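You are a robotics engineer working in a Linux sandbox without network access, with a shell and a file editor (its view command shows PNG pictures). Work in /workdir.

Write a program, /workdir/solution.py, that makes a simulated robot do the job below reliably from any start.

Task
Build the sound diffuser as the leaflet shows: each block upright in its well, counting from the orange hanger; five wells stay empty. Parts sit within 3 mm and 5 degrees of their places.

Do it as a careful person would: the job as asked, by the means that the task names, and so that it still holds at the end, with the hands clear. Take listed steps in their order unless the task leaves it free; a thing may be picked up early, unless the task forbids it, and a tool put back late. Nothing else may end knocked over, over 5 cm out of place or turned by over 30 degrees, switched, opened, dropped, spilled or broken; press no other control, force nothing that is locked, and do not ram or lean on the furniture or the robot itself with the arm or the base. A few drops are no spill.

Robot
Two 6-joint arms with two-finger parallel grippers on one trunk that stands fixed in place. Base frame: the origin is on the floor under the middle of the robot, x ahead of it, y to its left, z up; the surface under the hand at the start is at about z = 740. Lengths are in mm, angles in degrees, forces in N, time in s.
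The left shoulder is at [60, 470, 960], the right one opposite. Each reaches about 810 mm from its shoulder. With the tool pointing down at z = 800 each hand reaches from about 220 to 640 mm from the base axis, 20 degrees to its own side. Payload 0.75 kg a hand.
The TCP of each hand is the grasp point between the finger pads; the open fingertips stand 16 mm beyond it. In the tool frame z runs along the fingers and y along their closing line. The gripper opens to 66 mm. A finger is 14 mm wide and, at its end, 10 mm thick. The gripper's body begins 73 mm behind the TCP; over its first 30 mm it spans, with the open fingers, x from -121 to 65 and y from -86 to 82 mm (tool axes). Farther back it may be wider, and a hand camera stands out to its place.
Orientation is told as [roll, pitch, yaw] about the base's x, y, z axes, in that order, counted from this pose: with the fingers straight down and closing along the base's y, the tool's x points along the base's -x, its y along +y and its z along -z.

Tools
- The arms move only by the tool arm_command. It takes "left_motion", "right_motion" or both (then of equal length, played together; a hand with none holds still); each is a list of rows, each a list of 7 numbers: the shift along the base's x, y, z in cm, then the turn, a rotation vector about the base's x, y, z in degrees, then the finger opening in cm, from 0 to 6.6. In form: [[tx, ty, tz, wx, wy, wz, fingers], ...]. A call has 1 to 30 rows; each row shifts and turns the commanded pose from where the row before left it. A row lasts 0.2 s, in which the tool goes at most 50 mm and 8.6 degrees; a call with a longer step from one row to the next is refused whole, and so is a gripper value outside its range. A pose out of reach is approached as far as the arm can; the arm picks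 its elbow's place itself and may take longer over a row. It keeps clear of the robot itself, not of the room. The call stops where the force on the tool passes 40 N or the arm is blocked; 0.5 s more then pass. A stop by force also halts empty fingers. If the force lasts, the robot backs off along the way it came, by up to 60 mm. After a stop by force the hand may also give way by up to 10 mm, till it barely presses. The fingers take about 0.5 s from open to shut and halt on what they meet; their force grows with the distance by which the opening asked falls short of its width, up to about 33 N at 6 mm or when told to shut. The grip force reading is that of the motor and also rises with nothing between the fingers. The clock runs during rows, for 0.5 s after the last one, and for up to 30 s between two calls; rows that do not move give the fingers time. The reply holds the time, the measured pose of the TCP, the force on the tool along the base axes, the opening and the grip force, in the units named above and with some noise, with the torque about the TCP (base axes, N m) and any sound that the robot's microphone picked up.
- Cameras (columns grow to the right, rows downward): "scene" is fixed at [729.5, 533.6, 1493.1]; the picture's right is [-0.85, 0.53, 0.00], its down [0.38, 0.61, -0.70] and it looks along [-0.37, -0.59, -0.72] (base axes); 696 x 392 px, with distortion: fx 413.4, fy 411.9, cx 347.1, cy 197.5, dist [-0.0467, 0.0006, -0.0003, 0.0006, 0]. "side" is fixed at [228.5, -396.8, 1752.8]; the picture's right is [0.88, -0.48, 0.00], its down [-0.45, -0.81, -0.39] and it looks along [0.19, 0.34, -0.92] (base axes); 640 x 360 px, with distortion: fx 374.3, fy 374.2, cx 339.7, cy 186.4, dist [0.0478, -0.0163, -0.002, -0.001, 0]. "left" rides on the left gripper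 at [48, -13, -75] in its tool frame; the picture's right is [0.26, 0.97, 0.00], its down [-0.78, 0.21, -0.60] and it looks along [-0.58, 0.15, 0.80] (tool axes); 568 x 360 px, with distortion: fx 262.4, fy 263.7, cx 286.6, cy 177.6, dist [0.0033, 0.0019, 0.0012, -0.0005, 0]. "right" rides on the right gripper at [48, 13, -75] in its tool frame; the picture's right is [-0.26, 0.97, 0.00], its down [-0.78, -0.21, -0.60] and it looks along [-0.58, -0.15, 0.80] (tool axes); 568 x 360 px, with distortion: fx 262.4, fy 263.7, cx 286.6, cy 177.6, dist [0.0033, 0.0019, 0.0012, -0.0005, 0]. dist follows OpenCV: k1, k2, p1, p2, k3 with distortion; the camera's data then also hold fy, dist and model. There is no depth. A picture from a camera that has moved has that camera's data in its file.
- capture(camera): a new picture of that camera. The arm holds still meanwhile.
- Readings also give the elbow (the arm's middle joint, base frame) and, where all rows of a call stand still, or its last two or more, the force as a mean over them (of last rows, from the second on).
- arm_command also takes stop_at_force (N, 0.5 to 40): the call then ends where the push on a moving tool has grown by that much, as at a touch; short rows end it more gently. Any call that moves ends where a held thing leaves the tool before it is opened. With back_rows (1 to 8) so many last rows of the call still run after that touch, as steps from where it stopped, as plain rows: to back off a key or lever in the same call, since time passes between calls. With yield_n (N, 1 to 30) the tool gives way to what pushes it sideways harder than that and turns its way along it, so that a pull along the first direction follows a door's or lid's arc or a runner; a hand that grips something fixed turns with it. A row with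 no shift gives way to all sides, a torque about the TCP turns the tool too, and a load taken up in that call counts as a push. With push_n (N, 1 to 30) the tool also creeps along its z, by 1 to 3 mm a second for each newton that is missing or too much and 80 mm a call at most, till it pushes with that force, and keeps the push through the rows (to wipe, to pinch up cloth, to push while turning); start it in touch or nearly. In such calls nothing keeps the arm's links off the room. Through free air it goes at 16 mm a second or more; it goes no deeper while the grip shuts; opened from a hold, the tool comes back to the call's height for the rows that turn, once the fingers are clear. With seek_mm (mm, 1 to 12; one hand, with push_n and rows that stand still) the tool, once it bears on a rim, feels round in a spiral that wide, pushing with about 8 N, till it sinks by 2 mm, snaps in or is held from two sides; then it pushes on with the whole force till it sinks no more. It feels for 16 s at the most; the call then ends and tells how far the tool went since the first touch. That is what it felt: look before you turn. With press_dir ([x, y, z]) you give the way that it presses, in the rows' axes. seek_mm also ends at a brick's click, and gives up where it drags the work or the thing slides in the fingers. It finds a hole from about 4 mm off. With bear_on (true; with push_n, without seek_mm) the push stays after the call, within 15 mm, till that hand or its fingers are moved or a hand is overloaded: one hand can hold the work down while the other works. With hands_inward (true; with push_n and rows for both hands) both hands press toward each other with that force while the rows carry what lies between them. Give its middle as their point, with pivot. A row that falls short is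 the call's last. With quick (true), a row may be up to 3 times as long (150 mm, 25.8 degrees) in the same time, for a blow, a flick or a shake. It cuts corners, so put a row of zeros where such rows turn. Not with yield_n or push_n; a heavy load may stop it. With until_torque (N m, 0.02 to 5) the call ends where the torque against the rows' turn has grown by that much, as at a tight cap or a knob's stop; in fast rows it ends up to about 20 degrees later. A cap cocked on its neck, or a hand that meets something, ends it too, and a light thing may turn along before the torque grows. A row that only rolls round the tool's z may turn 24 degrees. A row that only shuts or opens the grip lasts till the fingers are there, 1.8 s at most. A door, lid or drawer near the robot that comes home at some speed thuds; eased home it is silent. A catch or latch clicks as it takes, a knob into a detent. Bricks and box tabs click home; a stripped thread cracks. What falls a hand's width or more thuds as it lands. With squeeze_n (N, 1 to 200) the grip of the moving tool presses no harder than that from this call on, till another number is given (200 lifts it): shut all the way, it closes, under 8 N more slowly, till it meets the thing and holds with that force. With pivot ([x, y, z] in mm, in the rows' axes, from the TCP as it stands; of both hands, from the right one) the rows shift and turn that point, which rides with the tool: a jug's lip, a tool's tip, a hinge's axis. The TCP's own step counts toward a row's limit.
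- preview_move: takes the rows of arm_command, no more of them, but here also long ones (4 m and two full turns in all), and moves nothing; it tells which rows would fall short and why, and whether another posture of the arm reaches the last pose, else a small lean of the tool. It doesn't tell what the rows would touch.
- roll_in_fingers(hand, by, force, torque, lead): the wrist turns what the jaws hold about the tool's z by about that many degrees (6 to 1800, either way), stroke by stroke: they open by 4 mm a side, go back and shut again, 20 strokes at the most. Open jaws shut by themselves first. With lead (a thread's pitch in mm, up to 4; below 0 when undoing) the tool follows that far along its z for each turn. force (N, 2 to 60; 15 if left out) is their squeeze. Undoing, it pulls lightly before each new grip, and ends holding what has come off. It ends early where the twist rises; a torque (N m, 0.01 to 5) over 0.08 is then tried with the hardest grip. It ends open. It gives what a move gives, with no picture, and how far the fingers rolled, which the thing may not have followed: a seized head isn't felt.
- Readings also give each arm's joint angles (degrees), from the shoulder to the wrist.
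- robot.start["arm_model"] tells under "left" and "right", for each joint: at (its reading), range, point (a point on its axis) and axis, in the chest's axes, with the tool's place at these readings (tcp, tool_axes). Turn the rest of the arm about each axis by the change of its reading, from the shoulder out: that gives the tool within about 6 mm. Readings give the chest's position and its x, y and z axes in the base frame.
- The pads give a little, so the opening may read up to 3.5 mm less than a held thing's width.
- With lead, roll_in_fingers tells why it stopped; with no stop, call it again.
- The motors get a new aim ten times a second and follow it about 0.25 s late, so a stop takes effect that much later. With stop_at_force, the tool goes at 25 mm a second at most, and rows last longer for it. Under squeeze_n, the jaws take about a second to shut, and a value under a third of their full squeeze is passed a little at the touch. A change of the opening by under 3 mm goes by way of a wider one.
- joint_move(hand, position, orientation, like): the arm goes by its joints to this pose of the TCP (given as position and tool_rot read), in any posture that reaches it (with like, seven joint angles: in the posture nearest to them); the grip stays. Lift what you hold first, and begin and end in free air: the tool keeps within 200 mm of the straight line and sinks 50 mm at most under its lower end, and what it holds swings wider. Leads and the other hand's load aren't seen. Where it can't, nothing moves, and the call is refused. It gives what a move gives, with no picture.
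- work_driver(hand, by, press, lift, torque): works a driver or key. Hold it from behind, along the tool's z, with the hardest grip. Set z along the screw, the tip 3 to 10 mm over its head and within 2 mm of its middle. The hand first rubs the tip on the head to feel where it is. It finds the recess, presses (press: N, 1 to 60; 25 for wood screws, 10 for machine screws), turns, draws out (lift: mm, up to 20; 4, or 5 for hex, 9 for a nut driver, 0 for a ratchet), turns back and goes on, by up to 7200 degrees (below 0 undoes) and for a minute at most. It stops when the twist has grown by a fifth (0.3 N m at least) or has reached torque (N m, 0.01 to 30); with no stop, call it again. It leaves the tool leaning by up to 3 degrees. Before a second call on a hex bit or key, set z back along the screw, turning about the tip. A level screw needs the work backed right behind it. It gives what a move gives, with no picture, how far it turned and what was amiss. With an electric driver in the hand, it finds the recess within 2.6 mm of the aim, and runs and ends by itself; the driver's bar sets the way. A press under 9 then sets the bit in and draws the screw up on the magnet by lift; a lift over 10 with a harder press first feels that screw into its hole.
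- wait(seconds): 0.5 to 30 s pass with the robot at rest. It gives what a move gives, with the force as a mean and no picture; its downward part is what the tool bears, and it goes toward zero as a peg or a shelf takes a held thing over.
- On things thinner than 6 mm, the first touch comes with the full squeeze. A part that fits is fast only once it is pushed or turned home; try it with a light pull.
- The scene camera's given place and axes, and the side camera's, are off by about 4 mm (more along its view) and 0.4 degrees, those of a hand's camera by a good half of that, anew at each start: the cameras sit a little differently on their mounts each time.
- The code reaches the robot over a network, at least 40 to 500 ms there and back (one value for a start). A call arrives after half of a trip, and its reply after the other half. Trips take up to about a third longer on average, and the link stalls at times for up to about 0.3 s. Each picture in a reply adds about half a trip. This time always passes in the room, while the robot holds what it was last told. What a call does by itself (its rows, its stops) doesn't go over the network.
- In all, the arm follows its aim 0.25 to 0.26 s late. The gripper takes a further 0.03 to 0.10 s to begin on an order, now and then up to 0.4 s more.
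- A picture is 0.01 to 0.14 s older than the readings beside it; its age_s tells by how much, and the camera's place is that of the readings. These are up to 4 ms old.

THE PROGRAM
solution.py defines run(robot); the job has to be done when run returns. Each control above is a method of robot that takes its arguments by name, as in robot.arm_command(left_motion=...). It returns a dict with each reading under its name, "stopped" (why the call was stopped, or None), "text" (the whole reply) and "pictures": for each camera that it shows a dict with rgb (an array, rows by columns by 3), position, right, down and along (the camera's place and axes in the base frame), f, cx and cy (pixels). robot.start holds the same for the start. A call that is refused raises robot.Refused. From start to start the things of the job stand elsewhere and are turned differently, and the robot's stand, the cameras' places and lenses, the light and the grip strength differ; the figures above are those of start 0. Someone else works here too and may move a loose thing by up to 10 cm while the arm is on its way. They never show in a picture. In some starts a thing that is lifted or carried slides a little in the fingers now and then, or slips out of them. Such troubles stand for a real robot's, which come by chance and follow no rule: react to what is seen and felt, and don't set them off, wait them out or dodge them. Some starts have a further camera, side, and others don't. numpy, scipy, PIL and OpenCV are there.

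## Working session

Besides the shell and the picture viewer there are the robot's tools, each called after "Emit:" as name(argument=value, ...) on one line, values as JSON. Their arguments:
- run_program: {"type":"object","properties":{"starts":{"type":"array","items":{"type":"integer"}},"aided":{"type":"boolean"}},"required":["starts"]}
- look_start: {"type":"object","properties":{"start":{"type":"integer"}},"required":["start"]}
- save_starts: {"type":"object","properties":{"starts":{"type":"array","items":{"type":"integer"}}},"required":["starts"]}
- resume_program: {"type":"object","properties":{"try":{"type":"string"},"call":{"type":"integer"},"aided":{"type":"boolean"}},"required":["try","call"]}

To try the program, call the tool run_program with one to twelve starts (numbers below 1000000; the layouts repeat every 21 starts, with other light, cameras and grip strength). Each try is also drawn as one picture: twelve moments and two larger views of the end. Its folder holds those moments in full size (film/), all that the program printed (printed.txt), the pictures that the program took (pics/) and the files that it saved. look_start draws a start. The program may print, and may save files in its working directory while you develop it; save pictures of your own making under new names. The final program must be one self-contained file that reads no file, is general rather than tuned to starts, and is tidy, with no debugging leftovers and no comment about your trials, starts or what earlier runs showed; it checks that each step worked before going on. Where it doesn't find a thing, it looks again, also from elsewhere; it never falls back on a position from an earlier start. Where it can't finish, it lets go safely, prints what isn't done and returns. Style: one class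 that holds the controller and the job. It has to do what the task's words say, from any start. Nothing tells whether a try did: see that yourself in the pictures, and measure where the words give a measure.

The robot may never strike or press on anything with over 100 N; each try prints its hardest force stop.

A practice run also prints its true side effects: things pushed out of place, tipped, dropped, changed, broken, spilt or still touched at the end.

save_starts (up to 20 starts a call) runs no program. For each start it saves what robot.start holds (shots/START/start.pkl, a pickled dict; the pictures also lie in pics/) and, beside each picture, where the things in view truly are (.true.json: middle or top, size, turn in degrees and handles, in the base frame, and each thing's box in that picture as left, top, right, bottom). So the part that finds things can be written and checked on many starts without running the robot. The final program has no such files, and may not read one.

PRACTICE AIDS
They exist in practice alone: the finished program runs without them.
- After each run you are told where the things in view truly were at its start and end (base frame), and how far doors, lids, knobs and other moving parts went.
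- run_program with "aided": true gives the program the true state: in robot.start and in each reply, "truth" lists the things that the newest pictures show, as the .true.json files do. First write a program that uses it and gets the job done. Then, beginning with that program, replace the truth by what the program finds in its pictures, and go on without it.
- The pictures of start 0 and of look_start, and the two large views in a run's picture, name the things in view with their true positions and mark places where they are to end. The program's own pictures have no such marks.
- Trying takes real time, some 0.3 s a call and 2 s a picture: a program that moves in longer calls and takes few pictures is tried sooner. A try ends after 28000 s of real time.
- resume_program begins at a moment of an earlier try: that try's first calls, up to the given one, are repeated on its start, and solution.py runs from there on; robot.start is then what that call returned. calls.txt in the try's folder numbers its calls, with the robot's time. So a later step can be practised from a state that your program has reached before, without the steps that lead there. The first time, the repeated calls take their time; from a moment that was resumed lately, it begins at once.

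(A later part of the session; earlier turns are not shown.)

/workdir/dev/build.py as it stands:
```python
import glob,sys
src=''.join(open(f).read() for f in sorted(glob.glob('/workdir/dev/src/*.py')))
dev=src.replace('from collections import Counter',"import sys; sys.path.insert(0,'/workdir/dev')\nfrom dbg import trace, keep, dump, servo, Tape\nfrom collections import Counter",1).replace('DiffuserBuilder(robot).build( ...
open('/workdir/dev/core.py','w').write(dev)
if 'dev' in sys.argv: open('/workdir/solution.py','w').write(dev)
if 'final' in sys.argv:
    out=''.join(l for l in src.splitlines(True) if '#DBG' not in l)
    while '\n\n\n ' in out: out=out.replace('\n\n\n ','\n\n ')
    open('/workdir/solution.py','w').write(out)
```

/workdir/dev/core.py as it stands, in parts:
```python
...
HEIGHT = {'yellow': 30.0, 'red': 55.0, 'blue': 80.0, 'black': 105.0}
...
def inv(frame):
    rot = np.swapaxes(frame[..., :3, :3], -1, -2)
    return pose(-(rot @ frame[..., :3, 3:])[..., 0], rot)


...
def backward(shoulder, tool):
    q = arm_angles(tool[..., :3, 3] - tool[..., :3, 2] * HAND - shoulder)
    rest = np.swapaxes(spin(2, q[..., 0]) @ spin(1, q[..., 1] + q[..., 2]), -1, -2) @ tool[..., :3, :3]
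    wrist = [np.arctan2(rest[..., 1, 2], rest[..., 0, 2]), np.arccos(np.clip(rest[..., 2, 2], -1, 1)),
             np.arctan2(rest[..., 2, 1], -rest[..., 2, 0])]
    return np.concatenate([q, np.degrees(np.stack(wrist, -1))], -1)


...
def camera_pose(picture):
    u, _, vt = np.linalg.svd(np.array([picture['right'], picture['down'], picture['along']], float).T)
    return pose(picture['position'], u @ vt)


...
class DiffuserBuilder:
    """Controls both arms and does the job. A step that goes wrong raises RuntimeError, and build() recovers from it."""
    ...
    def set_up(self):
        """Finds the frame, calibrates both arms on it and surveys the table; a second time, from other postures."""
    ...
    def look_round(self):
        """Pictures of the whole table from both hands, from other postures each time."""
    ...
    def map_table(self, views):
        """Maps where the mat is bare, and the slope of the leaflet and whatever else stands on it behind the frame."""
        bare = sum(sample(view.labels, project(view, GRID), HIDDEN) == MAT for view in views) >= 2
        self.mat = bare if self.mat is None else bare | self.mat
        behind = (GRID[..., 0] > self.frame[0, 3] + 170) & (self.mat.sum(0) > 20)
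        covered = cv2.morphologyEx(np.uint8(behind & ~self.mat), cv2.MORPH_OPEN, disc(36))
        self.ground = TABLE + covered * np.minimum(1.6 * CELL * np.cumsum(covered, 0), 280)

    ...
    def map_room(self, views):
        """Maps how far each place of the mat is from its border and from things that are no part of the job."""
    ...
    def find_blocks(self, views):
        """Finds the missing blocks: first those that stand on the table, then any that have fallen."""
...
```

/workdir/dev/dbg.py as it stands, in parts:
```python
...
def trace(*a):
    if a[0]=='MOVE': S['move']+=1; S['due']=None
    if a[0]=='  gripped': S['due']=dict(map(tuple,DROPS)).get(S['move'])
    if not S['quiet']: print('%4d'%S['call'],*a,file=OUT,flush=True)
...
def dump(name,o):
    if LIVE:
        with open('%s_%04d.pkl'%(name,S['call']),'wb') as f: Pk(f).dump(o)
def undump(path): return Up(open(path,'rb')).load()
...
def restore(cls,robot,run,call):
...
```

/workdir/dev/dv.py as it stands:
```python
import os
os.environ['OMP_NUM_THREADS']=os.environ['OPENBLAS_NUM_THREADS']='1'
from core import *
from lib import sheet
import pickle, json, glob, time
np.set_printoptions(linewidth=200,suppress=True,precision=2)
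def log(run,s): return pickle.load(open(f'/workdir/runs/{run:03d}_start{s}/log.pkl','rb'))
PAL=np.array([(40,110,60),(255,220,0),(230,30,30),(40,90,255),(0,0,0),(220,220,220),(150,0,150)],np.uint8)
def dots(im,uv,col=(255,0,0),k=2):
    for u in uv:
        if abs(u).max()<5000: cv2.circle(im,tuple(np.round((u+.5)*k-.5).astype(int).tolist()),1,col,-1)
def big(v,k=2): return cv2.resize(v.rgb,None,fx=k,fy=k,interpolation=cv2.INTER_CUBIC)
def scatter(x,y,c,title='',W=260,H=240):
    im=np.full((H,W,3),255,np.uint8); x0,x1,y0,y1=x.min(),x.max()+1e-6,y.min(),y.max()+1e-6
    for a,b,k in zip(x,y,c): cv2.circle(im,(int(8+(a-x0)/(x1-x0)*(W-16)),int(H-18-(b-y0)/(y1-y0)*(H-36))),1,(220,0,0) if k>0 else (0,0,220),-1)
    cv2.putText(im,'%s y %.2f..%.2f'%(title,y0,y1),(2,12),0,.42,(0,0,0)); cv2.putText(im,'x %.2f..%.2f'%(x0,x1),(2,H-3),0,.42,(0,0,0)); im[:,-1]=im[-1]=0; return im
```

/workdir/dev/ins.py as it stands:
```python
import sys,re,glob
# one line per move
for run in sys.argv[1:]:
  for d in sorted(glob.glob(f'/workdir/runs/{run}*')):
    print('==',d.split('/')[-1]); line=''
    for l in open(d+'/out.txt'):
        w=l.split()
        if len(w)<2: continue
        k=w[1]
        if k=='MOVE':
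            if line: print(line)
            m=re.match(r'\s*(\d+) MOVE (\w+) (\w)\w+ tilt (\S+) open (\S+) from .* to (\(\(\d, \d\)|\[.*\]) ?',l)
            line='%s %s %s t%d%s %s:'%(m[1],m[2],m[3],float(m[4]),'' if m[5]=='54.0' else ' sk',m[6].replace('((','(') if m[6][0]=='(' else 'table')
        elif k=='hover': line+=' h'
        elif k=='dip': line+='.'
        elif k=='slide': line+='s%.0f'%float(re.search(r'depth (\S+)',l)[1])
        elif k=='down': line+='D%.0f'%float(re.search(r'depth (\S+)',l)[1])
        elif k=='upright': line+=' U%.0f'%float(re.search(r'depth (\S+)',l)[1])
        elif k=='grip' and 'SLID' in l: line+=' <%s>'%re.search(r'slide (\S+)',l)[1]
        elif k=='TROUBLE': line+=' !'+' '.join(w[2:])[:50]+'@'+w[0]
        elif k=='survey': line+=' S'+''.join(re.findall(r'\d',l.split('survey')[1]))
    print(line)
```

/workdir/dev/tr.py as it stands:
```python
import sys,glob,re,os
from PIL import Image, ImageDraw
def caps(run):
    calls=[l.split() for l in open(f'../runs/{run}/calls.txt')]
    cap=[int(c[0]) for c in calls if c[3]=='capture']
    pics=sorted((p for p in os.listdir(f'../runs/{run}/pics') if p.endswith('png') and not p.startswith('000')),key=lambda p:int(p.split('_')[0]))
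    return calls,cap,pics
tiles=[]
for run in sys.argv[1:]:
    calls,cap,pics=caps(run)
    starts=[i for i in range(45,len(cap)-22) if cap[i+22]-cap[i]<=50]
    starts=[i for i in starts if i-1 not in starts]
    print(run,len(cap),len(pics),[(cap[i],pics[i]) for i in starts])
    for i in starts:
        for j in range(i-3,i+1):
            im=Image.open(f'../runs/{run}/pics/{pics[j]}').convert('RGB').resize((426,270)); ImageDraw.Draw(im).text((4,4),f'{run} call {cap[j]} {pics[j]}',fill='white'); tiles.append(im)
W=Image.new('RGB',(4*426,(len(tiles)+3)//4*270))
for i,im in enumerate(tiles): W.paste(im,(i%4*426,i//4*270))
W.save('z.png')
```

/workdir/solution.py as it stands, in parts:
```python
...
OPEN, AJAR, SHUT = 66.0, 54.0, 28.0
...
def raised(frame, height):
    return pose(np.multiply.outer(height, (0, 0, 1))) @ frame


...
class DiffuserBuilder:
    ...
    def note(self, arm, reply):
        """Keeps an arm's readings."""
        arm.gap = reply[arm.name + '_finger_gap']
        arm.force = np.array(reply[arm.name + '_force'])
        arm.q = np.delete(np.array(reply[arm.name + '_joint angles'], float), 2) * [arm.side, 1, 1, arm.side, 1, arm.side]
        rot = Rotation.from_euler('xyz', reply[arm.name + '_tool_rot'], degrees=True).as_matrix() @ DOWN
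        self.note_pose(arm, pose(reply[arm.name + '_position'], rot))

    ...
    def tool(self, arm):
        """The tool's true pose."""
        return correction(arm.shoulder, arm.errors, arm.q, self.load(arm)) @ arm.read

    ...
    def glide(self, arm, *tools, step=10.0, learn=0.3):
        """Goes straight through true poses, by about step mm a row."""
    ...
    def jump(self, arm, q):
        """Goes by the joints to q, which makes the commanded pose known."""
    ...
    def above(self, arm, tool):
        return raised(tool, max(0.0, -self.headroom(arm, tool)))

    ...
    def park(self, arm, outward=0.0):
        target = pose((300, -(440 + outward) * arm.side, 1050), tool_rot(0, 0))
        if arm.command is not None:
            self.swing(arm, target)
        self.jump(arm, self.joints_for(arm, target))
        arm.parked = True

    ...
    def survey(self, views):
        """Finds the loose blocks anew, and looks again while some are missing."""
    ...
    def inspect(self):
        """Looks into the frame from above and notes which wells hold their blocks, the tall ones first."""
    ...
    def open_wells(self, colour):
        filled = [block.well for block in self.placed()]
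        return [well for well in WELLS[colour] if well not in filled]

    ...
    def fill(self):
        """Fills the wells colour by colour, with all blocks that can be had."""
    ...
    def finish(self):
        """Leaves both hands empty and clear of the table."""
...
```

```bash
cd /workdir/dev; python ins.py 031 | grep -E "==|!|sk" | cut -c1-150; python build.py dev; cat >> ../solution.py <<'E'

def run(robot):
    from dbg import restore
    import resource
    b=restore(DiffuserBuilder,robot,'031_start60',93)
    for a in b.arms.values():
        b.note(a,robot.start); a.command=None; a.parked=False; a.held=None
    a=b.arms['right']; a.command=a.read; a.opening=AJAR
    b.glide(a,raised(b.above(a,b.tool(a)),10),learn=0); b.jump(a,a.q); b.park(b.arms['left'])
    b.blocks=[]
    b.inspect(); b.survey([])
    plan=b.plan_move
    class Done(Exception): pass
    def limited():
        trace('rss',resource.getrusage(0).ru_maxrss//1024)
        if not b.open_wells('yellow'): raise Done
        return plan()
    b.plan_move=limited
    try: b.fill()
    except (Done,RuntimeError) as e: trace('END',repr(e))
    b.finish()
E
ls ../runs/031_start60/survey*
```

```text
== 031_start57
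94 yellow l t20 (1, 0): !a yellow block is not where it should be@100 S5555
308 yellow l t45 sk (4, 1): h.s7 U10
== 031_start60
../runs/031_start60/survey_0094.pkl
```

```bash
cd /workdir; sed -i "s/'031_start60',93)/'031_start60',94)/" solution.py; python dev/ins.py 031_start60 | head -12; grep MOVE runs/031_start60/out.txt | head -8
```

```text
== 031_start60
 S5555
94 yellow l t35 (1, 0): h..s7 U9
120 yellow r t10 (0, 4): h.s7 U9
145 yellow r t0 (4, 1): h.s7D8 U10
169 yellow r t35 (2, 3): h.s5D9 U11
194 yellow l t25 (3, 2): h...s8 U8
224 red r t0 (3, 3): h.s4D9 U10
253 red r t25 (0, 2): h..s8 U11
279 red r t15 (2, 1): h.... h.s5D8 U9
318 red r t5 (4, 0): h..s6D9 U11
344 black r t10 table:
  94 MOVE yellow left tilt 35.0 open 54.0 from [520. 123.] 41 to ((1, 0), array([-1, -1])) -90 cost 0.6 up 1.0>1.0
 120 MOVE yellow right tilt 10.0 open 54.0 from [ 312. -105.] 27 to ((0, 4), array([-1,  1])) 0 cost 0.2 up 1.0>1.0
 145 MOVE yellow right tilt 0.0 open 54.0 from [317. -13.] -5 to ((4, 1), array([ 1, -1])) 0 cost 0.2 up 1.0>1.0
 169 MOVE yellow right tilt 35.0 open 54.0 from [662. -93.] 22 to ((2, 3), array([ 1, -1])) 0 cost 0.9 up 1.0>1.0
 194 MOVE yellow left tilt 25.0 open 54.0 from [410. 152.] 9 to ((3, 2), array([1, 1])) -90 cost 1.0 up 1.0>1.0
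 224 MOVE red right tilt 0.0 open 54.0 from [ 599. -421.] 79 to ((3, 3), array([-1,  1])) 90 cost 0.2 up 1.0>1.0
 253 MOVE red right tilt 25.0 open 54.0 from [ 495. -310.] 112 to ((0, 2), array([-1,  1])) 0 cost 0.6 up 1.0>1.0
 279 MOVE red right tilt 15.0 open 54.0 from [ 338. -240.] -75 to ((2, 1), array([-1,  1])) 90 cost 0.5 up 1.0>1.0
```

Emit:
resume_program(try="030_start60", call=262, aided=true)

```text
start 60: the program ran to its end; ended at 1767 s after 527 calls; force stops 0; side effects: none; picture: runs/032_start60/film.png
truly, at the start (base frame, mm): diffuser block middle [346.0, 229.0, 780.0], turned -40.0 degrees; diffuser block middle [335.0, -246.0, 767.0], turned 15.0 degrees; diffuser block middle [331.0, -312.0, 792.0], turned -99.0 degrees; diffuser block middle [407.0, 146.0, 755.0], turned -81.0 degrees; diffuser block middle [308.0, -111.0, 755.0], turned -153.0 degrees; diffuser block middle [598.0, -290.0, 792.0], turned 157.0 degrees; diffuser block middle [672.0, 213.0, 780.0], turned -86.0 degrees; diffuser block middle [491.0, -316.0, 767.0], turned -69.0 degrees; diffuser block middle [720.0, -312.0, 792.0], turned 69.0 degrees; diffuser block middle [328.0, -429.0, 767.0], turned 6.0 degrees; diffuser block middle [314.0, -19.0, 755.0], turned 175.0 degrees; diffuser block middle [686.0, 144.0, 780.0], turned 88.0 degrees; diffuser block middle [614.0, 122.0, 780.0], turned -33.0 degrees; diffuser block middle [517.0, 117.0, 755.0], turned 41.0 degrees; diffuser block middle [596.0, -427.0, 767.0], turned 168.0 degrees; diffuser block middle [387.0, -429.0, 792.0], turned 103.0 degrees
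truly, at the end (base frame, mm): diffuser block middle [504.0, -81.0, 798.0], turned 179.0 degrees; diffuser block middle [503.0, -165.0, 785.0], turned 89.0 degrees; diffuser block middle [545.0, -124.0, 810.0], turned -91.0 degrees; diffuser block middle [460.0, -123.0, 773.0], turned 179.0 degrees; diffuser block middle [545.0, -166.0, 773.0], turned 179.0 degrees; diffuser block middle [504.0, -39.0, 810.0], turned -1.0 degrees; diffuser block middle [459.0, -165.0, 798.0], turned 179.0 degrees; diffuser block middle [462.0, -38.0, 785.0], turned -92.0 degrees; diffuser block middle [377.0, -79.0, 810.0], turned 180.0 degrees; diffuser block middle [379.0, 5.0, 785.0], turned 89.0 degrees; diffuser block middle [378.0, -37.0, 773.0], turned 179.0 degrees; diffuser block middle [376.0, -121.0, 798.0], turned -1.0 degrees; diffuser block middle [420.0, -37.0, 798.0], turned -91.0 degrees; diffuser block middle [504.0, 3.0, 773.0], turned -91.0 degrees; diffuser block middle [546.0, -81.0, 785.0], turned 179.0 degrees; diffuser block middle [418.0, -164.0, 810.0], turned 89.0 degrees
No arm can move the yellow block at [673. -12.].
```

```bash
cd /workdir/dev; grep -E "rss|STUCK|END|TROUBLE" ../runs/032_start60/out.txt | awk '{printf "%s %s; ",$2,$3}' | cut -c1-600; echo; python build.py final; cmp ../solution.py final_v2.py && echo same; python /tmp/un.py; grep -cE "DBG|trace\(|dump\(" ../solution.py; rm -rf ../runs/031_*/views ../runs/032_*/views
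```

```text
rss 156; STUCK yellow; rss 168; rss 168; rss 168; rss 168; rss 168; rss 168; rss 168; rss 168; rss 168; rss 168; rss 168; rss 168; rss 168; rss 168; rss 168; rss 168; rss 168; rss 168; 

same
unused method __init__
unused fn run
attrs never read []
undefined {'trouble'}
0
```

Emit:
run_program(starts=[76,77,78,79,80,81,82,83,84,85,86,87])

```text
start 76: the program ran to its end; ended at 3792 s after 1781 calls; force stops 0; side effects: none; picture: runs/033_start76/film.png
truly, at the start (base frame, mm): diffuser block middle [303.0, 145.0, 780.0], turned -120.0 degrees; diffuser block middle [307.0, 68.0, 767.0], turned 65.0 degrees; diffuser block middle [354.0, -65.0, 792.0], turned 40.0 degrees; diffuser block middle [409.0, 411.0, 755.0], turned -132.0 degrees; diffuser block middle [498.0, 274.0, 755.0], turned 89.0 degrees; diffuser block middle [551.0, -213.0, 792.0], turned 72.0 degrees; diffuser block middle [535.0, 408.0, 780.0], turned 77.0 degrees; diffuser block middle [495.0, -114.0, 767.0], turned -81.0 degrees; diffuser block middle [476.0, -211.0, 792.0], turned -112.0 degrees; diffuser block middle [652.0, -68.0, 767.0], turned 137.0 degrees; diffuser block middle [556.0, 316.0, 755.0], turned 13.0 degrees; diffuser block middle [385.0, 324.0, 780.0], turned -151.0 degrees; diffuser block middle [706.0, 226.0, 780.0], turned -172.0 degrees; diffuser block middle [608.0, 413.0, 755.0], turned 28.0 degrees; diffuser block middle [566.0, -72.0, 767.0], turned 18.0 degrees; diffuser block middle [356.0, -131.0, 792.0], turned 96.0 degrees
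truly, at the end (base frame, mm): diffuser block middle [379.0, 79.0, 798.0], turned 0.0 degrees; diffuser block middle [424.0, 401.0, 767.0], turned 124.0 degrees; diffuser block middle [540.0, 397.0, 792.0], turned 115.0 degrees; diffuser block middle [507.0, 205.0, 773.0], turned 180.0 degrees; diffuser block middle [464.0, 78.0, 773.0], turned 180.0 degrees; diffuser block middle [399.0, -25.0, 792.0], turned 115.0 degrees; diffuser block middle [590.0, -258.0, 780.0], turned 2.0 degrees; diffuser block middle [465.0, 163.0, 785.0], turned 90.0 degrees; diffuser block middle [507.0, 162.0, 810.0], turned 180.0 degrees; diffuser block middle [549.0, 120.0, 785.0], turned -90.0 degrees; diffuser block middle [376.0, 321.0, 755.0], turned 23.0 degrees; diffuser block middle [422.0, 163.0, 798.0], turned -90.0 degrees; diffuser block middle [549.0, 204.0, 798.0], turned 180.0 degrees; diffuser block middle [380.0, 163.0, 773.0], turned 0.0 degrees; diffuser block middle [422.0, 79.0, 785.0], turned 90.0 degrees; diffuser block middle [380.0, 121.0, 810.0], turned 90.0 degrees
Trouble: a red block is not where it should be.
Trouble: the left arm fell short: stopped in row 9 (left hand): the held thing left the tool; the commanded pose is now the measured one.
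Trouble: the left arm fell short: stopped in row 10 (left hand): the held thing left the tool; the commanded pose is now the measured one.
Trouble: something on the table has been moved.
Trouble: something on the table has been moved.
Trouble: something on the table has been moved.
Trouble: something on the table has been moved.
Trouble: something on the table has been moved.
Trouble: something on the table has been moved.
Trouble: something on the table has been moved.
Trouble: something on the table has been moved.
Trouble: something on the table has been moved.
Trouble: something on the table has been moved.
Trouble: the left arm fell short: out of reach.
Trouble: a black block is not where it should be.
No arm can move the black block at [611.  67.].
Trouble: something on the table has been moved.
Trouble: a black block is not where it should be.
Trouble: a black block is not where it should be.
Trouble: a black block is not where it should be.
Trouble: a black block is not where it should be.
Not done: these wells (row, column) are not filled: {'yellow': [(0, 4)], 'red': [(1, 4)], 'blue': [(1, 2), (2, 4)], 'black': [(0, 3), (2, 0), (3, 4)]}

start 77: the program ran to its end; ended at 1769 s after 899 calls; force stops 0; side effects: none; picture: runs/033_start77/film.png
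truly, at the start (base frame, mm): diffuser block middle [402.0, 178.0, 780.0], turned 21.0 degrees; diffuser block middle [324.0, -298.0, 767.0], turned 148.0 degrees; diffuser block middle [419.0, -177.0, 792.0], turned -36.0 degrees; diffuser block middle [306.0, 158.0, 755.0], turned -157.0 degrees; diffuser block middle [394.0, 298.0, 755.0], turned -69.0 degrees; diffuser block middle [341.0, -191.0, 792.0], turned 129.0 degrees; diffuser block middle [575.0, 198.0, 780.0], turned -104.0 degrees; diffuser block middle [515.0, -341.0, 767.0], turned 149.0 degrees; diffuser block middle [409.0, -260.0, 792.0], turned -105.0 degrees; diffuser block middle [319.0, 72.0, 767.0], turned 11.0 degrees; diffuser block middle [532.0, 318.0, 755.0], turned -82.0 degrees; diffuser block middle [470.0, 192.0, 780.0], turned 43.0 degrees; diffuser block middle [684.0, 226.0, 780.0], turned -78.0 degrees; diffuser block middle [620.0, 281.0, 755.0], turned -151.0 degrees; diffuser block middle [650.0, -126.0, 767.0], turned 173.0 degrees; diffuser block middle [310.0, -35.0, 792.0], turned 108.0 degrees
truly, at the end (base frame, mm): diffuser block middle [379.0, -21.0, 798.0], turned 89.0 degrees; diffuser block middle [505.0, -65.0, 785.0], turned 89.0 degrees; diffuser block middle [380.0, 22.0, 810.0], turned -1.0 degrees; diffuser block middle [381.0, 63.0, 773.0], turned -91.0 degrees; diffuser block middle [507.0, 104.0, 773.0], turned -91.0 degrees; diffuser block middle [421.0, -63.0, 810.0], turned 89.0 degrees; diffuser block middle [507.0, 20.0, 798.0], turned -91.0 degrees; diffuser block middle [421.0, -22.0, 785.0], turned -91.0 degrees; diffuser block middle [547.0, -23.0, 810.0], turned 179.0 degrees; diffuser block middle [549.0, 19.0, 785.0], turned -180.0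 degrees; diffuser block middle [422.0, 21.0, 773.0], turned -91.0 degrees; diffuser block middle [423.0, 62.0, 798.0], turned -1.0 degrees; diffuser block middle [463.0, -64.0, 798.0], turned 179.0 degrees; diffuser block middle [463.0, -22.0, 773.0], turned 179.0 degrees; diffuser block middle [381.0, 106.0, 785.0], turned -1.0 degrees; diffuser block middle [507.0, 61.0, 810.0], turned 89.0 degrees
Trouble: the right arm fell short: stopped in row 9 (right hand): the held thing left the tool; the commanded pose is now the measured one.
The diffuser is complete.

start 78: the program ran to its end; ended at 1732 s after 808 calls; force stops 0; side effects: none; picture: runs/033_start78/film.png
truly, at the start (base frame, mm): diffuser block middle [515.0, 267.0, 780.0], turned -179.0 degrees; diffuser block middle [448.0, -274.0, 767.0], turned 76.0 degrees; diffuser block middle [314.0, -381.0, 792.0], turned -4.0 degrees; diffuser block middle [318.0, 199.0, 755.0], turned 90.0 degrees; diffuser block middle [528.0, 192.0, 755.0], turned 108.0 degrees; diffuser block middle [590.0, -207.0, 792.0], turned 26.0 degrees; diffuser block middle [355.0, 296.0, 780.0], turned -21.0 degrees; diffuser block middle [415.0, -186.0, 767.0], turned -164.0 degrees; diffuser block middle [411.0, -339.0, 792.0], turned 85.0 degrees; diffuser block middle [750.0, -324.0, 767.0], turned 89.0 degrees; diffuser block middle [372.0, 133.0, 755.0], turned 20.0 degrees; diffuser block middle [304.0, -90.0, 780.0], turned 63.0 degrees; diffuser block middle [407.0, 207.0, 780.0], turned 0.0 degrees; diffuser block middle [606.0, 120.0, 755.0], turned -84.0 degrees; diffuser block middle [331.0, -206.0, 767.0], turned -27.0 degrees; diffuser block middle [563.0, -286.0, 792.0],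 turned -134.0 degrees
truly, at the end (base frame, mm): diffuser block middle [508.0, -29.0, 798.0], turned -179.0 degrees; diffuser block middle [381.0, 54.0, 785.0], turned -89.0 degrees; diffuser block middle [426.0, -114.0, 810.0], turned 1.0 degrees; diffuser block middle [508.0, 55.0, 773.0], turned 91.0 degrees; diffuser block middle [467.0, -71.0, 773.0], turned -179.0 degrees; diffuser block middle [383.0, -30.0, 810.0], turned 91.0 degrees; diffuser block middle [468.0, -113.0, 798.0], turned 1.0 degrees; diffuser block middle [510.0, -113.0, 785.0], turned 91.0 degrees; diffuser block middle [508.0, 14.0, 810.0], turned 91.0 degrees; diffuser block middle [551.0, -28.0, 785.0], turned 91.0 degrees; diffuser block middle [425.0, -30.0, 773.0], turned -89.0 degrees; diffuser block middle [550.0, 56.0, 798.0], turned -179.0 degrees; diffuser block middle [424.0, 13.0, 798.0], turned 91.0 degrees; diffuser block middle [382.0, 11.0, 773.0], turned -179.0 degrees; diffuser block middle [425.0, -72.0, 785.0], turned 0.0 degrees; diffuser block middle [466.0, 55.0, 810.0], turned -179.0 degrees
The diffuser is complete.

start 79: the program ran to its end; ended at 1980 s after 1009 calls; force stops 0; side effects: none; picture: runs/033_start79/film.png
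truly, at the start (base frame, mm): diffuser block middle [433.0, 266.0, 780.0], turned -138.0 degrees; diffuser block middle [468.0, -146.0, 767.0], turned -144.0 degrees; diffuser block middle [310.0, -84.0, 792.0], turned -151.0 degrees; diffuser block middle [313.0, -4.0, 755.0], turned 135.0 degrees; diffuser block middle [413.0, 357.0, 755.0], turned -103.0 degrees; diffuser block middle [619.0, -166.0, 792.0], turned -5.0 degrees; diffuser block middle [308.0, 65.0, 780.0], turned 53.0 degrees; diffuser block middle [336.0, -223.0, 767.0], turned 153.0 degrees; diffuser block middle [457.0, -301.0, 792.0], turned -52.0 degrees; diffuser block middle [692.0, -285.0, 767.0], turned -86.0 degrees; diffuser block middle [647.0, 106.0, 755.0], turned -80.0 degrees; diffuser block middle [340.0, 323.0, 780.0], turned 125.0 degrees; diffuser block middle [575.0, 253.0, 780.0], turned -79.0 degrees; diffuser block middle [563.0, 180.0, 755.0], turned -91.0 degrees; diffuser block middle [471.0, -229.0, 767.0], turned -62.0 degrees; diffuser block middle [539.0, -293.0, 792.0], turned 99.0 degrees
truly, at the end (base frame, mm): diffuser block middle [421.0, 63.0, 798.0], turned -90.0 degrees; diffuser block middle [504.0, -65.0, 785.0], turned 90.0 degrees; diffuser block middle [378.0, 20.0, 810.0], turned 90.0 degrees; diffuser block middle [547.0, -64.0, 773.0], turned 90.0 degrees; diffuser block middle [378.0, 63.0, 773.0], turned -1.0 degrees; diffuser block middle [546.0, -23.0, 810.0], turned 0.0 degrees; diffuser block middle [462.0, -65.0, 798.0], turned -1.0 degrees; diffuser block middle [420.0, -22.0, 785.0], turned -91.0 degrees; diffuser block middle [420.0, -64.0, 810.0], turned -90.0 degrees; diffuser block middle [462.0, 62.0, 785.0], turned 0.0 degrees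; diffuser block middle [420.0, 20.0, 773.0], turned -90.0 degrees; diffuser block middle [378.0, -22.0, 798.0], turned -180.0 degrees; diffuser block middle [505.0, 19.0, 798.0], turned -90.0 degrees; diffuser block middle [462.0, -22.0, 773.0], turned 180.0 degrees; diffuser block middle [378.0, 105.0, 785.0], turned -90.0 degrees; diffuser block middle [505.0, 61.0, 810.0], turned 0.0 degrees
Trouble: something on the table has been moved.
Trouble: the right arm fell short: stopped in row 10 (right hand): the held thing left the tool; the commanded pose is now the measured one.
Trouble: the right arm fell short: stopped in row 9 (right hand): the held thing left the tool; the commanded pose is now the measured one.
The diffuser is complete.

start 80: the program ran to its end; ended at 1578 s after 796 calls; force stops 0; side effects: none; picture: runs/033_start80/film.png
truly, at the start (base frame, mm): diffuser block middle [365.0, 217.0, 780.0], turned 177.0 degrees; diffuser block middle [508.0, -161.0, 767.0], turned -32.0 degrees; diffuser block middle [337.0, -309.0, 792.0], turned 159.0 degrees; diffuser block middle [501.0, 304.0, 755.0], turned -13.0 degrees; diffuser block middle [341.0, -133.0, 755.0], turned -35.0 degrees; diffuser block middle [589.0, -375.0, 792.0], turned 92.0 degrees; diffuser block middle [470.0, 190.0, 780.0], turned -115.0 degrees; diffuser block middle [382.0, -211.0, 767.0], turned 53.0 degrees; diffuser block middle [615.0, -235.0, 792.0], turned 110.0 degrees; diffuser block middle [314.0, -230.0, 767.0], turned -1.0 degrees; diffuser block middle [597.0, 257.0, 755.0], turned 148.0 degrees; diffuser block middle [588.0, 185.0, 780.0], turned -95.0 degrees; diffuser block middle [327.0, 307.0, 780.0], turned 113.0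 degrees; diffuser block middle [653.0, 130.0, 755.0], turned -145.0 degrees; diffuser block middle [313.0, 56.0, 767.0], turned -113.0 degrees; diffuser block middle [644.0, -23.0, 792.0], turned 100.0 degrees
truly, at the end (base frame, mm): diffuser block middle [504.0, 19.0, 798.0], turned 179.0 degrees; diffuser block middle [547.0, 18.0, 785.0], turned -1.0 degrees; diffuser block middle [379.0, 21.0, 810.0], turned 179.0 degrees; diffuser block middle [507.0, 103.0, 773.0], turned -91.0 degrees; diffuser block middle [546.0, -66.0, 773.0], turned -1.0 degrees; diffuser block middle [419.0, -63.0, 810.0], turned 89.0 degrees; diffuser block middle [461.0, -64.0, 798.0], turned -91.0 degrees; diffuser block middle [420.0, -21.0, 785.0], turned 179.0 degrees; diffuser block middle [506.0, 61.0, 810.0], turned 179.0 degrees; diffuser block middle [504.0, -66.0, 785.0], turned -1.0 degrees; diffuser block middle [421.0, 21.0, 773.0], turned 179.0 degrees; diffuser block middle [549.0, 102.0, 798.0], turned -91.0 degrees; diffuser block middle [421.0, 64.0, 798.0], turned 89.0 degrees; diffuser block middle [379.0, 64.0, 773.0], turned -91.0 degrees; diffuser block middle [464.0, 62.0, 785.0], turned 179.0 degrees; diffuser block middle [547.0, -24.0, 810.0], turned 89.0 degrees
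Trouble: a yellow block is not where it should be.
The diffuser is complete.

start 81: the program ran to its end; ended at 1863 s after 848 calls; force stops 0; side effects: none; picture: runs/033_start81/film.png
truly, at the start (base frame, mm): diffuser block middle [346.0, 229.0, 780.0], turned -40.0 degrees; diffuser block middle [335.0, -246.0, 767.0], turned 15.0 degrees; diffuser block middle [331.0, -312.0, 792.0], turned -99.0 degrees; diffuser block middle [407.0, 146.0, 755.0], turned -81.0 degrees; diffuser block middle [308.0, -111.0, 755.0], turned -153.0 degrees; diffuser block middle [598.0, -290.0, 792.0], turned 157.0 degrees; diffuser block middle [672.0, 213.0, 780.0], turned -86.0 degrees; diffuser block middle [491.0, -316.0, 767.0], turned -69.0 degrees; diffuser block middle [720.0, -312.0, 792.0], turned 69.0 degrees; diffuser block middle [328.0, -429.0, 767.0], turned 6.0 degrees; diffuser block middle [314.0, -19.0, 755.0], turned 175.0 degrees; diffuser block middle [686.0, 144.0, 780.0], turned 88.0 degrees; diffuser block middle [614.0, 122.0, 780.0], turned -33.0 degrees; diffuser block middle [517.0, 117.0, 755.0], turned 41.0 degrees; diffuser block middle [596.0, -427.0, 767.0], turned 168.0 degrees; diffuser block middle [387.0, -429.0, 792.0], turned 103.0 degrees
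truly, at the end (base frame, mm): diffuser block middle [503.0, -81.0, 798.0], turned 179.0 degrees; diffuser block middle [378.0, 5.0, 785.0], turned 179.0 degrees; diffuser block middle [545.0, -124.0, 810.0], turned -91.0 degrees; diffuser block middle [419.0, -80.0, 773.0], turned 179.0 degrees; diffuser block middle [378.0, -38.0, 773.0], turned 179.0 degrees; diffuser block middle [504.0, -40.0, 810.0], turned -91.0 degrees; diffuser block middle [459.0, -165.0, 798.0], turned 179.0 degrees; diffuser block middle [546.0, -82.0, 785.0], turned 179.0 degrees; diffuser block middle [376.0, -79.0, 810.0], turned 179.0 degrees; diffuser block middle [461.0, -38.0, 785.0], turned 89.0 degrees; diffuser block middle [544.0, -166.0, 773.0], turned 179.0 degrees; diffuser block middle [376.0, -122.0, 798.0], turned -1.0 degrees; diffuser block middle [419.0, -37.0, 798.0], turned -91.0 degrees; diffuser block middle [505.0, 3.0, 773.0], turned -91.0 degrees; diffuser block middle [418.0, -122.0, 785.0], turned 179.0 degrees; diffuser block middle [418.0, -164.0, 810.0], turned 89.0 degrees
Trouble: something on the table has been moved.
Trouble: something on the table has been moved.
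The diffuser is complete.

start 82: the program ran to its end; ended at 1673 s after 880 calls; force stops 0; side effects: none; picture: runs/033_start82/film.png
truly, at the start (base frame, mm): diffuser block middle [570.0, 279.0, 780.0], turned 142.0 degrees; diffuser block middle [514.0, -144.0, 767.0], turned 126.0 degrees; diffuser block middle [336.0, -155.0, 792.0], turned -70.0 degrees; diffuser block middle [472.0, 257.0, 755.0], turned 163.0 degrees; diffuser block middle [369.0, 189.0, 755.0], turned 120.0 degrees; diffuser block middle [675.0, -144.0, 792.0], turned -7.0 degrees; diffuser block middle [305.0, -5.0, 780.0], turned -152.0 degrees; diffuser block middle [410.0, -141.0, 767.0], turned -145.0 degrees; diffuser block middle [306.0, -86.0, 792.0], turned 161.0 degrees; diffuser block middle [428.0, -235.0, 767.0], turned -109.0 degrees; diffuser block middle [324.0, 285.0, 755.0], turned 40.0 degrees; diffuser block middle [401.0, 258.0, 780.0], turned -85.0 degrees; diffuser block middle [673.0, 121.0, 780.0], turned -33.0 degrees; diffuser block middle [473.0, 171.0, 755.0], turned 80.0 degrees; diffuser block middle [602.0, -231.0, 767.0], turned 57.0 degrees; diffuser block middle [432.0, -304.0, 792.0], turned 32.0 degrees
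truly, at the end (base frame, mm): diffuser block middle [511.0, 21.0, 798.0], turned -179.0 degrees; diffuser block middle [428.0, -23.0, 785.0], turned -179.0 degrees; diffuser block middle [384.0, 18.0, 810.0], turned 1.0 degrees; diffuser block middle [384.0, 60.0, 773.0], turned -179.0 degrees; diffuser block middle [426.0, 19.0, 773.0], turned 2.0 degrees; diffuser block middle [467.0, 104.0, 810.0], turned 91.0 degrees; diffuser block middle [471.0, -64.0, 798.0], turned 91.0 degrees; diffuser block middle [513.0, -63.0, 785.0], turned 92.0 degrees; diffuser block middle [510.0, 63.0, 810.0], turned -179.0 degrees; diffuser block middle [468.0, 62.0, 785.0], turned -89.0 degrees; diffuser block middle [555.0, -62.0, 773.0], turned 91.0 degrees; diffuser block middle [551.0, 106.0, 798.0], turned -88.0 degrees; diffuser block middle [425.0, 62.0, 798.0], turned 2.0 degrees; diffuser block middle [508.0, 105.0, 773.0], turned 91.0 degrees; diffuser block middle [383.0, 103.0, 785.0], turned -179.0 degrees; diffuser block middle [429.0, -65.0, 810.0], turned 1.0 degrees
Trouble: the black block is not seated.
The diffuser is complete.

start 83: the program ran to its end; ended at 2413 s after 1032 calls; force stops 0; side effects: none; picture: runs/033_start83/film.png
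truly, at the start (base frame, mm): diffuser block middle [356.0, 123.0, 780.0], turned -1.0 degrees; diffuser block middle [429.0, -260.0, 767.0], turned -5.0 degrees; diffuser block middle [667.0, -309.0, 792.0], turned 27.0 degrees; diffuser block middle [434.0, 289.0, 755.0], turned -20.0 degrees; diffuser block middle [561.0, 313.0, 755.0], turned -28.0 degrees; diffuser block middle [399.0, -181.0, 792.0], turned -137.0 degrees; diffuser block middle [575.0, 244.0, 780.0], turned -117.0 degrees; diffuser block middle [498.0, -95.0, 767.0], turned -97.0 degrees; diffuser block middle [352.0, 9.0, 792.0], turned 132.0 degrees; diffuser block middle [567.0, -304.0, 767.0], turned -59.0 degrees; diffuser block middle [583.0, -94.0, 755.0], turned -34.0 degrees; diffuser block middle [734.0, 335.0, 780.0], turned -7.0 degrees; diffuser block middle [500.0, 261.0, 780.0], turned -87.0 degrees; diffuser block middle [637.0, 344.0, 755.0], turned -33.0 degrees; diffuser block middle [699.0, -217.0, 767.0], turned 158.0 degrees; diffuser block middle [618.0, -165.0, 792.0], turned -97.0 degrees
truly, at the end (base frame, mm): diffuser block middle [511.0, -15.0, 798.0], turned -90.0 degrees; diffuser block middle [510.0, 111.0, 785.0], turned 0.0 degrees; diffuser block middle [427.0, 69.0, 810.0], turned 90.0 degrees; diffuser block middle [511.0, 27.0, 773.0], turned 180.0 degrees; diffuser block middle [553.0, 153.0, 773.0], turned 90.0 degrees; diffuser block middle [595.0, 26.0, 810.0], turned -90.0 degrees; diffuser block middle [469.0, 111.0, 798.0], turned -90.0 degrees; diffuser block middle [552.0, -15.0, 785.0], turned -89.0 degrees; diffuser block middle [553.0, 111.0, 810.0], turned 180.0 degrees; diffuser block middle [468.0, 28.0, 785.0], turned -90.0 degrees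; diffuser block middle [427.0, 112.0, 773.0], turned 90.0 degrees; diffuser block middle [426.0, 27.0, 798.0], turned 0.0 degrees; diffuser block middle [553.0, 69.0, 798.0], turned -90.0 degrees; diffuser block middle [595.0, -15.0, 773.0], turned 180.0 degrees; diffuser block middle [426.0, 154.0, 785.0], turned 0.0 degrees; diffuser block middle [511.0, 153.0, 810.0], turned 0.0 degrees
Trouble: a red block is not where it should be.
The diffuser is complete.

start 84: the program ran to its end; ended at 2851 s after 1411 calls; force stops 0; side effects: none; picture: runs/033_start84/film.png
truly, at the start (base frame, mm): diffuser block middle [398.0, 86.0, 780.0], turned 3.0 degrees; diffuser block middle [483.0, -323.0, 767.0], turned 89.0 degrees; diffuser block middle [705.0, -368.0, 792.0], turned -60.0 degrees; diffuser block middle [305.0, -101.0, 755.0], turned -154.0 degrees; diffuser block middle [343.0, 207.0, 755.0], turned 22.0 degrees; diffuser block middle [373.0, -420.0, 792.0], turned 69.0 degrees; diffuser block middle [317.0, 69.0, 780.0], turned -147.0 degrees; diffuser block middle [507.0, -397.0, 767.0], turned 130.0 degrees; diffuser block middle [417.0, -270.0, 792.0], turned -167.0 degrees; diffuser block middle [504.0, -246.0, 767.0], turned -69.0 degrees; diffuser block middle [469.0, 140.0, 755.0], turned -113.0 degrees; diffuser block middle [509.0, 239.0, 780.0], turned -49.0 degrees; diffuser block middle [562.0, 177.0, 780.0], turned 178.0 degrees; diffuser block middle [643.0, 201.0, 755.0], turned 0.0 degrees; diffuser block middle [325.0, -282.0, 767.0], turned -39.0 degrees; diffuser block middle [600.0, -392.0, 792.0], turned -150.0 degrees
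truly, at the end (base frame, mm): diffuser block middle [378.0, -120.0, 798.0], turned -91.0 degrees; diffuser block middle [379.0, 7.0, 785.0], turned 89.0 degrees; diffuser block middle [464.0, 6.0, 810.0], turned -91.0 degrees; diffuser block middle [545.0, -165.0, 773.0], turned -91.0 degrees; diffuser block middle [343.0, 207.0, 755.0], turned 22.0 degrees; diffuser block middle [545.0, -123.0, 810.0], turned 89.0 degrees; diffuser block middle [505.0, -81.0, 798.0], turned 179.0 degrees; diffuser block middle [547.0, -81.0, 785.0], turned 89.0 degrees; diffuser block middle [419.0, -164.0, 810.0], turned 179.0 degrees; diffuser block middle [503.0, -164.0, 785.0], turned -91.0 degrees; diffuser block middle [378.0, -36.0, 773.0], turned -91.0 degrees; diffuser block middle [420.0, -36.0, 798.0], turned -91.0 degrees; diffuser block middle [461.0, -164.0, 798.0], turned 89.0 degrees; diffuser block middle [420.0, -79.0, 773.0], turned -1.0 degrees; diffuser block middle [463.0, -37.0, 785.0], turned 90.0 degrees; diffuser block middle [505.0, -38.0, 810.0], turned -91.0 degrees
Not done: these wells (row, column) are not filled: {'yellow': [(2, 3)], 'red': [], 'blue': [], 'black': []}

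start 85: the program ran to its end; ended at 1530 s after 764 calls; force stops 0; side effects: none; picture: runs/033_start85/film.png
truly, at the start (base frame, mm): diffuser block middle [338.0, 325.0, 780.0], turned 42.0 degrees; diffuser block middle [562.0, -198.0, 767.0], turned 90.0 degrees; diffuser block middle [443.0, -170.0, 792.0], turned 62.0 degrees; diffuser block middle [296.0, -38.0, 755.0], turned 8.0 degrees; diffuser block middle [429.0, 266.0, 755.0], turned 141.0 degrees; diffuser block middle [646.0, -226.0, 792.0], turned -37.0 degrees; diffuser block middle [618.0, 302.0, 780.0], turned -142.0 degrees; diffuser block middle [488.0, -281.0, 767.0], turned 21.0 degrees; diffuser block middle [343.0, -281.0, 792.0], turned -35.0 degrees; diffuser block middle [645.0, -366.0, 767.0], turned -128.0 degrees; diffuser block middle [314.0, 123.0, 755.0], turned 13.0 degrees; diffuser block middle [549.0, 290.0, 780.0], turned 164.0 degrees; diffuser block middle [669.0, 143.0, 780.0], turned 175.0 degrees; diffuser block middle [688.0, 224.0, 755.0], turned -96.0 degrees; diffuser block middle [534.0, -130.0, 767.0], turned -127.0 degrees; diffuser block middle [725.0, -294.0, 792.0], turned 68.0 degrees
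truly, at the end (base frame, mm): diffuser block middle [421.0, 62.0, 798.0], turned 90.0 degrees; diffuser block middle [463.0, 62.0, 785.0], turned 0.0 degrees; diffuser block middle [463.0, 104.0, 810.0], turned 0.0 degrees; diffuser block middle [547.0, -64.0, 773.0], turned 0.0 degrees; diffuser block middle [463.0, -22.0, 773.0], turned 0.0 degrees; diffuser block middle [547.0, -22.0, 810.0], turned -90.0 degrees; diffuser block middle [548.0, 103.0, 798.0], turned 180.0 degrees; diffuser block middle [506.0, -64.0, 785.0], turned 0.0 degrees; diffuser block middle [379.0, 20.0, 810.0], turned 0.0 degrees; diffuser block middle [421.0, -22.0, 785.0], turned -91.0 degrees; diffuser block middle [505.0, 104.0, 773.0], turned 0.0 degrees; diffuser block middle [506.0, 19.0, 798.0], turned 90.0 degrees; diffuser block middle [379.0, -23.0, 798.0], turned -180.0 degrees; diffuser block middle [378.0, 62.0, 773.0], turned 180.0 degrees; diffuser block middle [378.0, 104.0, 785.0], turned 90.0 degrees; diffuser block middle [506.0, 62.0, 810.0], turned -180.0 degrees
The diffuser is complete.

start 86: the program ran to its end; ended at 1881 s after 821 calls; force stops 0; side effects: none; picture: runs/033_start86/film.png
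truly, at the start (base frame, mm): diffuser block middle [310.0, -117.0, 780.0], turned -120.0 degrees; diffuser block middle [432.0, -409.0, 767.0], turned 74.0 degrees; diffuser block middle [359.0, -452.0, 792.0], turned -4.0 degrees; diffuser block middle [427.0, 46.0, 755.0], turned 98.0 degrees; diffuser block middle [570.0, 127.0, 755.0], turned -55.0 degrees; diffuser block middle [655.0, -248.0, 792.0], turned -151.0 degrees; diffuser block middle [373.0, 139.0, 780.0], turned 167.0 degrees; diffuser block middle [306.0, -30.0, 767.0], turned 93.0 degrees; diffuser block middle [459.0, -341.0, 792.0], turned -120.0 degrees; diffuser block middle [551.0, -368.0, 767.0], turned -94.0 degrees; diffuser block middle [586.0, 198.0, 755.0], turned -108.0 degrees; diffuser block middle [549.0, 50.0, 780.0], turned 87.0 degrees; diffuser block middle [350.0, 42.0, 780.0], turned -163.0 degrees; diffuser block middle [449.0, 129.0, 755.0], turned -73.0 degrees; diffuser block middle [605.0, -312.0, 767.0], turned -94.0 degrees; diffuser block middle [342.0, -303.0, 792.0], turned -175.0 degrees
truly, at the end (base frame, mm): diffuser block middle [420.0, -83.0, 798.0], turned 177.0 degrees; diffuser block middle [499.0, -214.0, 785.0], turned -2.0 degrees; diffuser block middle [415.0, -210.0, 810.0], turned -2.0 degrees; diffuser block middle [506.0, -45.0, 773.0], turned 88.0 degrees; diffuser block middle [378.0, -82.0, 773.0], turned -92.0 degrees; diffuser block middle [376.0, -124.0, 810.0], turned -93.0 degrees; diffuser block middle [503.0, -129.0, 798.0], turned 88.0 degrees; diffuser block middle [462.0, -85.0, 785.0], turned 88.0 degrees; diffuser block middle [543.0, -173.0, 810.0], turned 178.0 degrees; diffuser block middle [416.0, -167.0, 785.0], turned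 -92.0 degrees; diffuser block middle [418.0, -126.0, 773.0], turned -92.0 degrees; diffuser block middle [457.0, -212.0, 798.0], turned -2.0 degrees; diffuser block middle [549.0, -47.0, 798.0], turned 178.0 degrees; diffuser block middle [542.0, -215.0, 773.0], turned 178.0 degrees; diffuser block middle [545.0, -131.0, 785.0], turned -92.0 degrees; diffuser block middle [464.0, -44.0, 810.0], turned 178.0 degrees
Trouble: a red block is not where it should be.
The diffuser is complete.

start 87: the program ran to its end; ended at 1815 s after 795 calls; force stops 0; side effects: none; picture: runs/033_start87/film.png
truly, at the start (base frame, mm): diffuser block middle [629.0, 250.0, 780.0], turned 130.0 degrees; diffuser block middle [553.0, -206.0, 767.0], turned -85.0 degrees; diffuser block middle [385.0, -294.0, 792.0], turned -9.0 degrees; diffuser block middle [469.0, 168.0, 755.0], turned -147.0 degrees; diffuser block middle [315.0, -29.0, 755.0], turned -158.0 degrees; diffuser block middle [482.0, -289.0, 792.0], turned -156.0 degrees; diffuser block middle [301.0, 75.0, 780.0], turned -13.0 degrees; diffuser block middle [435.0, -219.0, 767.0], turned 17.0 degrees; diffuser block middle [315.0, -109.0, 792.0], turned -82.0 degrees; diffuser block middle [684.0, -80.0, 767.0], turned -1.0 degrees; diffuser block middle [366.0, 154.0, 755.0], turned 153.0 degrees; diffuser block middle [495.0, 250.0, 780.0], turned -135.0 degrees; diffuser block middle [595.0, 122.0, 780.0], turned -10.0 degrees; diffuser block middle [352.0, 309.0, 755.0], turned 178.0 degrees; diffuser block middle [618.0, -314.0, 767.0], turned -48.0 degrees; diffuser block middle [489.0, -387.0, 792.0], turned -55.0 degrees
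truly, at the end (base frame, mm): diffuser block middle [548.0, 53.0, 798.0], turned 180.0 degrees; diffuser block middle [421.0, -72.0, 785.0], turned 0.0 degrees; diffuser block middle [422.0, -115.0, 810.0], turned 0.0 degrees; diffuser block middle [422.0, -31.0, 773.0], turned 90.0 degrees; diffuser block middle [549.0, -115.0, 773.0], turned 0.0 degrees; diffuser block middle [464.0, 54.0, 810.0], turned 90.0 degrees; diffuser block middle [506.0, -30.0, 798.0], turned -90.0 degrees; diffuser block middle [464.0, 12.0, 785.0], turned -180.0 degrees; diffuser block middle [380.0, -31.0, 810.0], turned 0.0 degrees; diffuser block middle [380.0, 54.0, 785.0], turned 90.0 degrees; diffuser block middle [506.0, 54.0, 773.0], turned -90.0 degrees; diffuser block middle [464.0, -115.0, 798.0], turned 0.0 degrees; diffuser block middle [422.0, 12.0, 798.0], turned 0.0 degrees; diffuser block middle [464.0, -73.0, 773.0], turned 180.0 degrees; diffuser block middle [548.0, -30.0, 785.0], turned 0.0 degrees; diffuser block middle [548.0, -73.0, 810.0], turned -90.0 degrees
Trouble: a yellow block is not where it should be.
The diffuser is complete.
```

```bash
cd /workdir/dev; cat > rp.py <<'E'
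from dv import *
import os,json,dbg,core
from PIL import Image
class Fake:
    def __init__(s,run):
        s.d=f'/workdir/runs/{run}/pics/'; P=sorted((p for p in os.listdir(s.d) if p.endswith('png')),key=lambda p:int(p.split('_')[0]))
        s.list=[p for p in P if not p.startswith('000')]; s.i=0
        s.start={'pictures':{p[4:-4]:s.load(p) for p in P if p.startswith('000')}}
    def load(s,p): return dict(json.load(open(s.d+p[:-3]+'json')),rgb=np.array(Image.open(s.d+p).convert('RGB')))
    def capture(s,camera):
        p=s.list[s.i]; s.i+=1; assert p.endswith(camera+'.png'),(p,camera); s.last=p
        return {'pictures':{camera:s.load(p)}}
def make(run,mounts):
    R=Fake(run)
    class B(DiffuserBuilder):
        def note(s,arm,reply): arm.gap=66; arm.read=camera_pose(reply['pictures'][arm.name])@inv(mounts[arm.name]); arm.q=backward(arm.shoulder,arm.read)
        def note_pose(s,arm,read): arm.read=read; arm.q=backward(arm.shoulder,read)
        def travel(s,arm,tool):
            for o in s.arms.values(): o.parked=o is not arm
        def park(s,arm,outward=0): arm.parked=True
        def picture(s,name):
            v=DiffuserBuilder.picture(s,name); v.file=R.last; return v
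    return B(R),R
d,_=dbg.undump('../runs/031_start60/survey_0094.pkl'); MOUNTS={n:a.mount for n,a in d['arms'].items()}
if __name__=='__main__':
    b,R=make(sys.argv[1],MOUNTS)
    def survey(views):
        views=views+b.look_round(); b.map_table(views); b.find_blocks(views); b.map_room(views)
        print([sum(k.colour==c for k in b.blocks) for c in HEIGHT],R.i)
        pickle.dump(({k:v for k,v in vars(b).items() if k not in('robot','survey')},views,R.i),open(f'/tmp/{sys.argv[1]}.pkl','wb'))
    b.survey=survey; b.set_up()
E
(python rp.py 033_start84 > /tmp/a.txt 2>&1 & python rp.py 033_start76 > /tmp/b.txt 2>&1; wait); grep -vE "outline" /tmp/a.txt | grep -E "yellow|calib|Err|^\[|File" | cut -c1-150; grep -vE "outline|found" /tmp/b.txt | cut -c1-150; python tr.py 033_start76 | cut -c1-900
```

```text
   0 calibrated left 12 12 [  0.42  -0.41   0.12  -0.93  -1.29  -1.35   0.    -0.04  -0.19  -0.12  -5.88 -10.92  -2.37   0.04   0.3   -1.82  -0.31  -1
   0 calibrated right 12 12 [ -0.81  -0.25   0.05   2.66   0.31   1.35   0.    -0.13  -0.4   -0.18  -2.8  -12.9   -3.     0.07   0.33   2.85  -1.15  -
   0   found yellow [548.78  78.05 754.9 ] [ 0. -0.  1.] [482   6] True
   0   found yellow [ 304.09 -110.75  754.68] [-0.  0.  1.] [439  10] True
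   0   found yellow [467.53 130.27 754.36] [ 0. -0.  1.] [395  63] True
   0   found yellow [642.03 190.96 754.36] [ 0. -0.  1.] [206  98] True
   0   found yellow [ 737.5  -233.51  754.91] [-0. -0.  1.] [ 59 160] True
   0   found yellow [642.13 190.97 754.47] [-0.03 -0.    1.  ] [206  98] True
   0   found yellow [ 726.22 -219.88  763.86] [0.54 0.43 0.72] [129 112] True
[3, 5, 5, 5] 44
   0 calibrated left 12 12 [-0.4  -0.04  0.31  2.05  1.53 -0.46  0.01 -0.01 -0.21 -0.06 -2.65 -5.31 -1.58  0.23 -0.2  -2.29  0.29  1.49 -0.14  0.06  0
   0 calibrated right 12 12 [  0.49  -0.17   0.8   -1.09  -2.47   0.89   0.01  -0.14  -0.2   -0.16 -12.73  -1.88  -0.72  -0.18  -0.06   1.05   0.83   
   0 frame [458. 118. 769.] 0.0 [array([51.54,  3.  ,  0.08, -6.43], dtype=float32), array([33.49, 13.06,  0.5 , -6.12], dtype=float32)]
[5, 5, 5, 5] 44
033_start76 601 601 [(541, '592_left.png'), (789, '847_left.png'), (797, '855_left.png'), (991, '1055_left.png'), (1151, '1218_right.png'), (1430, '1501_left.png'), (1442, '1514_right.png'), (1591, '1665_left.png'), (1630, '1704_left.png'), (1653, '1727_left.png'), (1674, '1749_right.png'), (1693, '1768_left.png'), (1716, '1791_left.png')]
```

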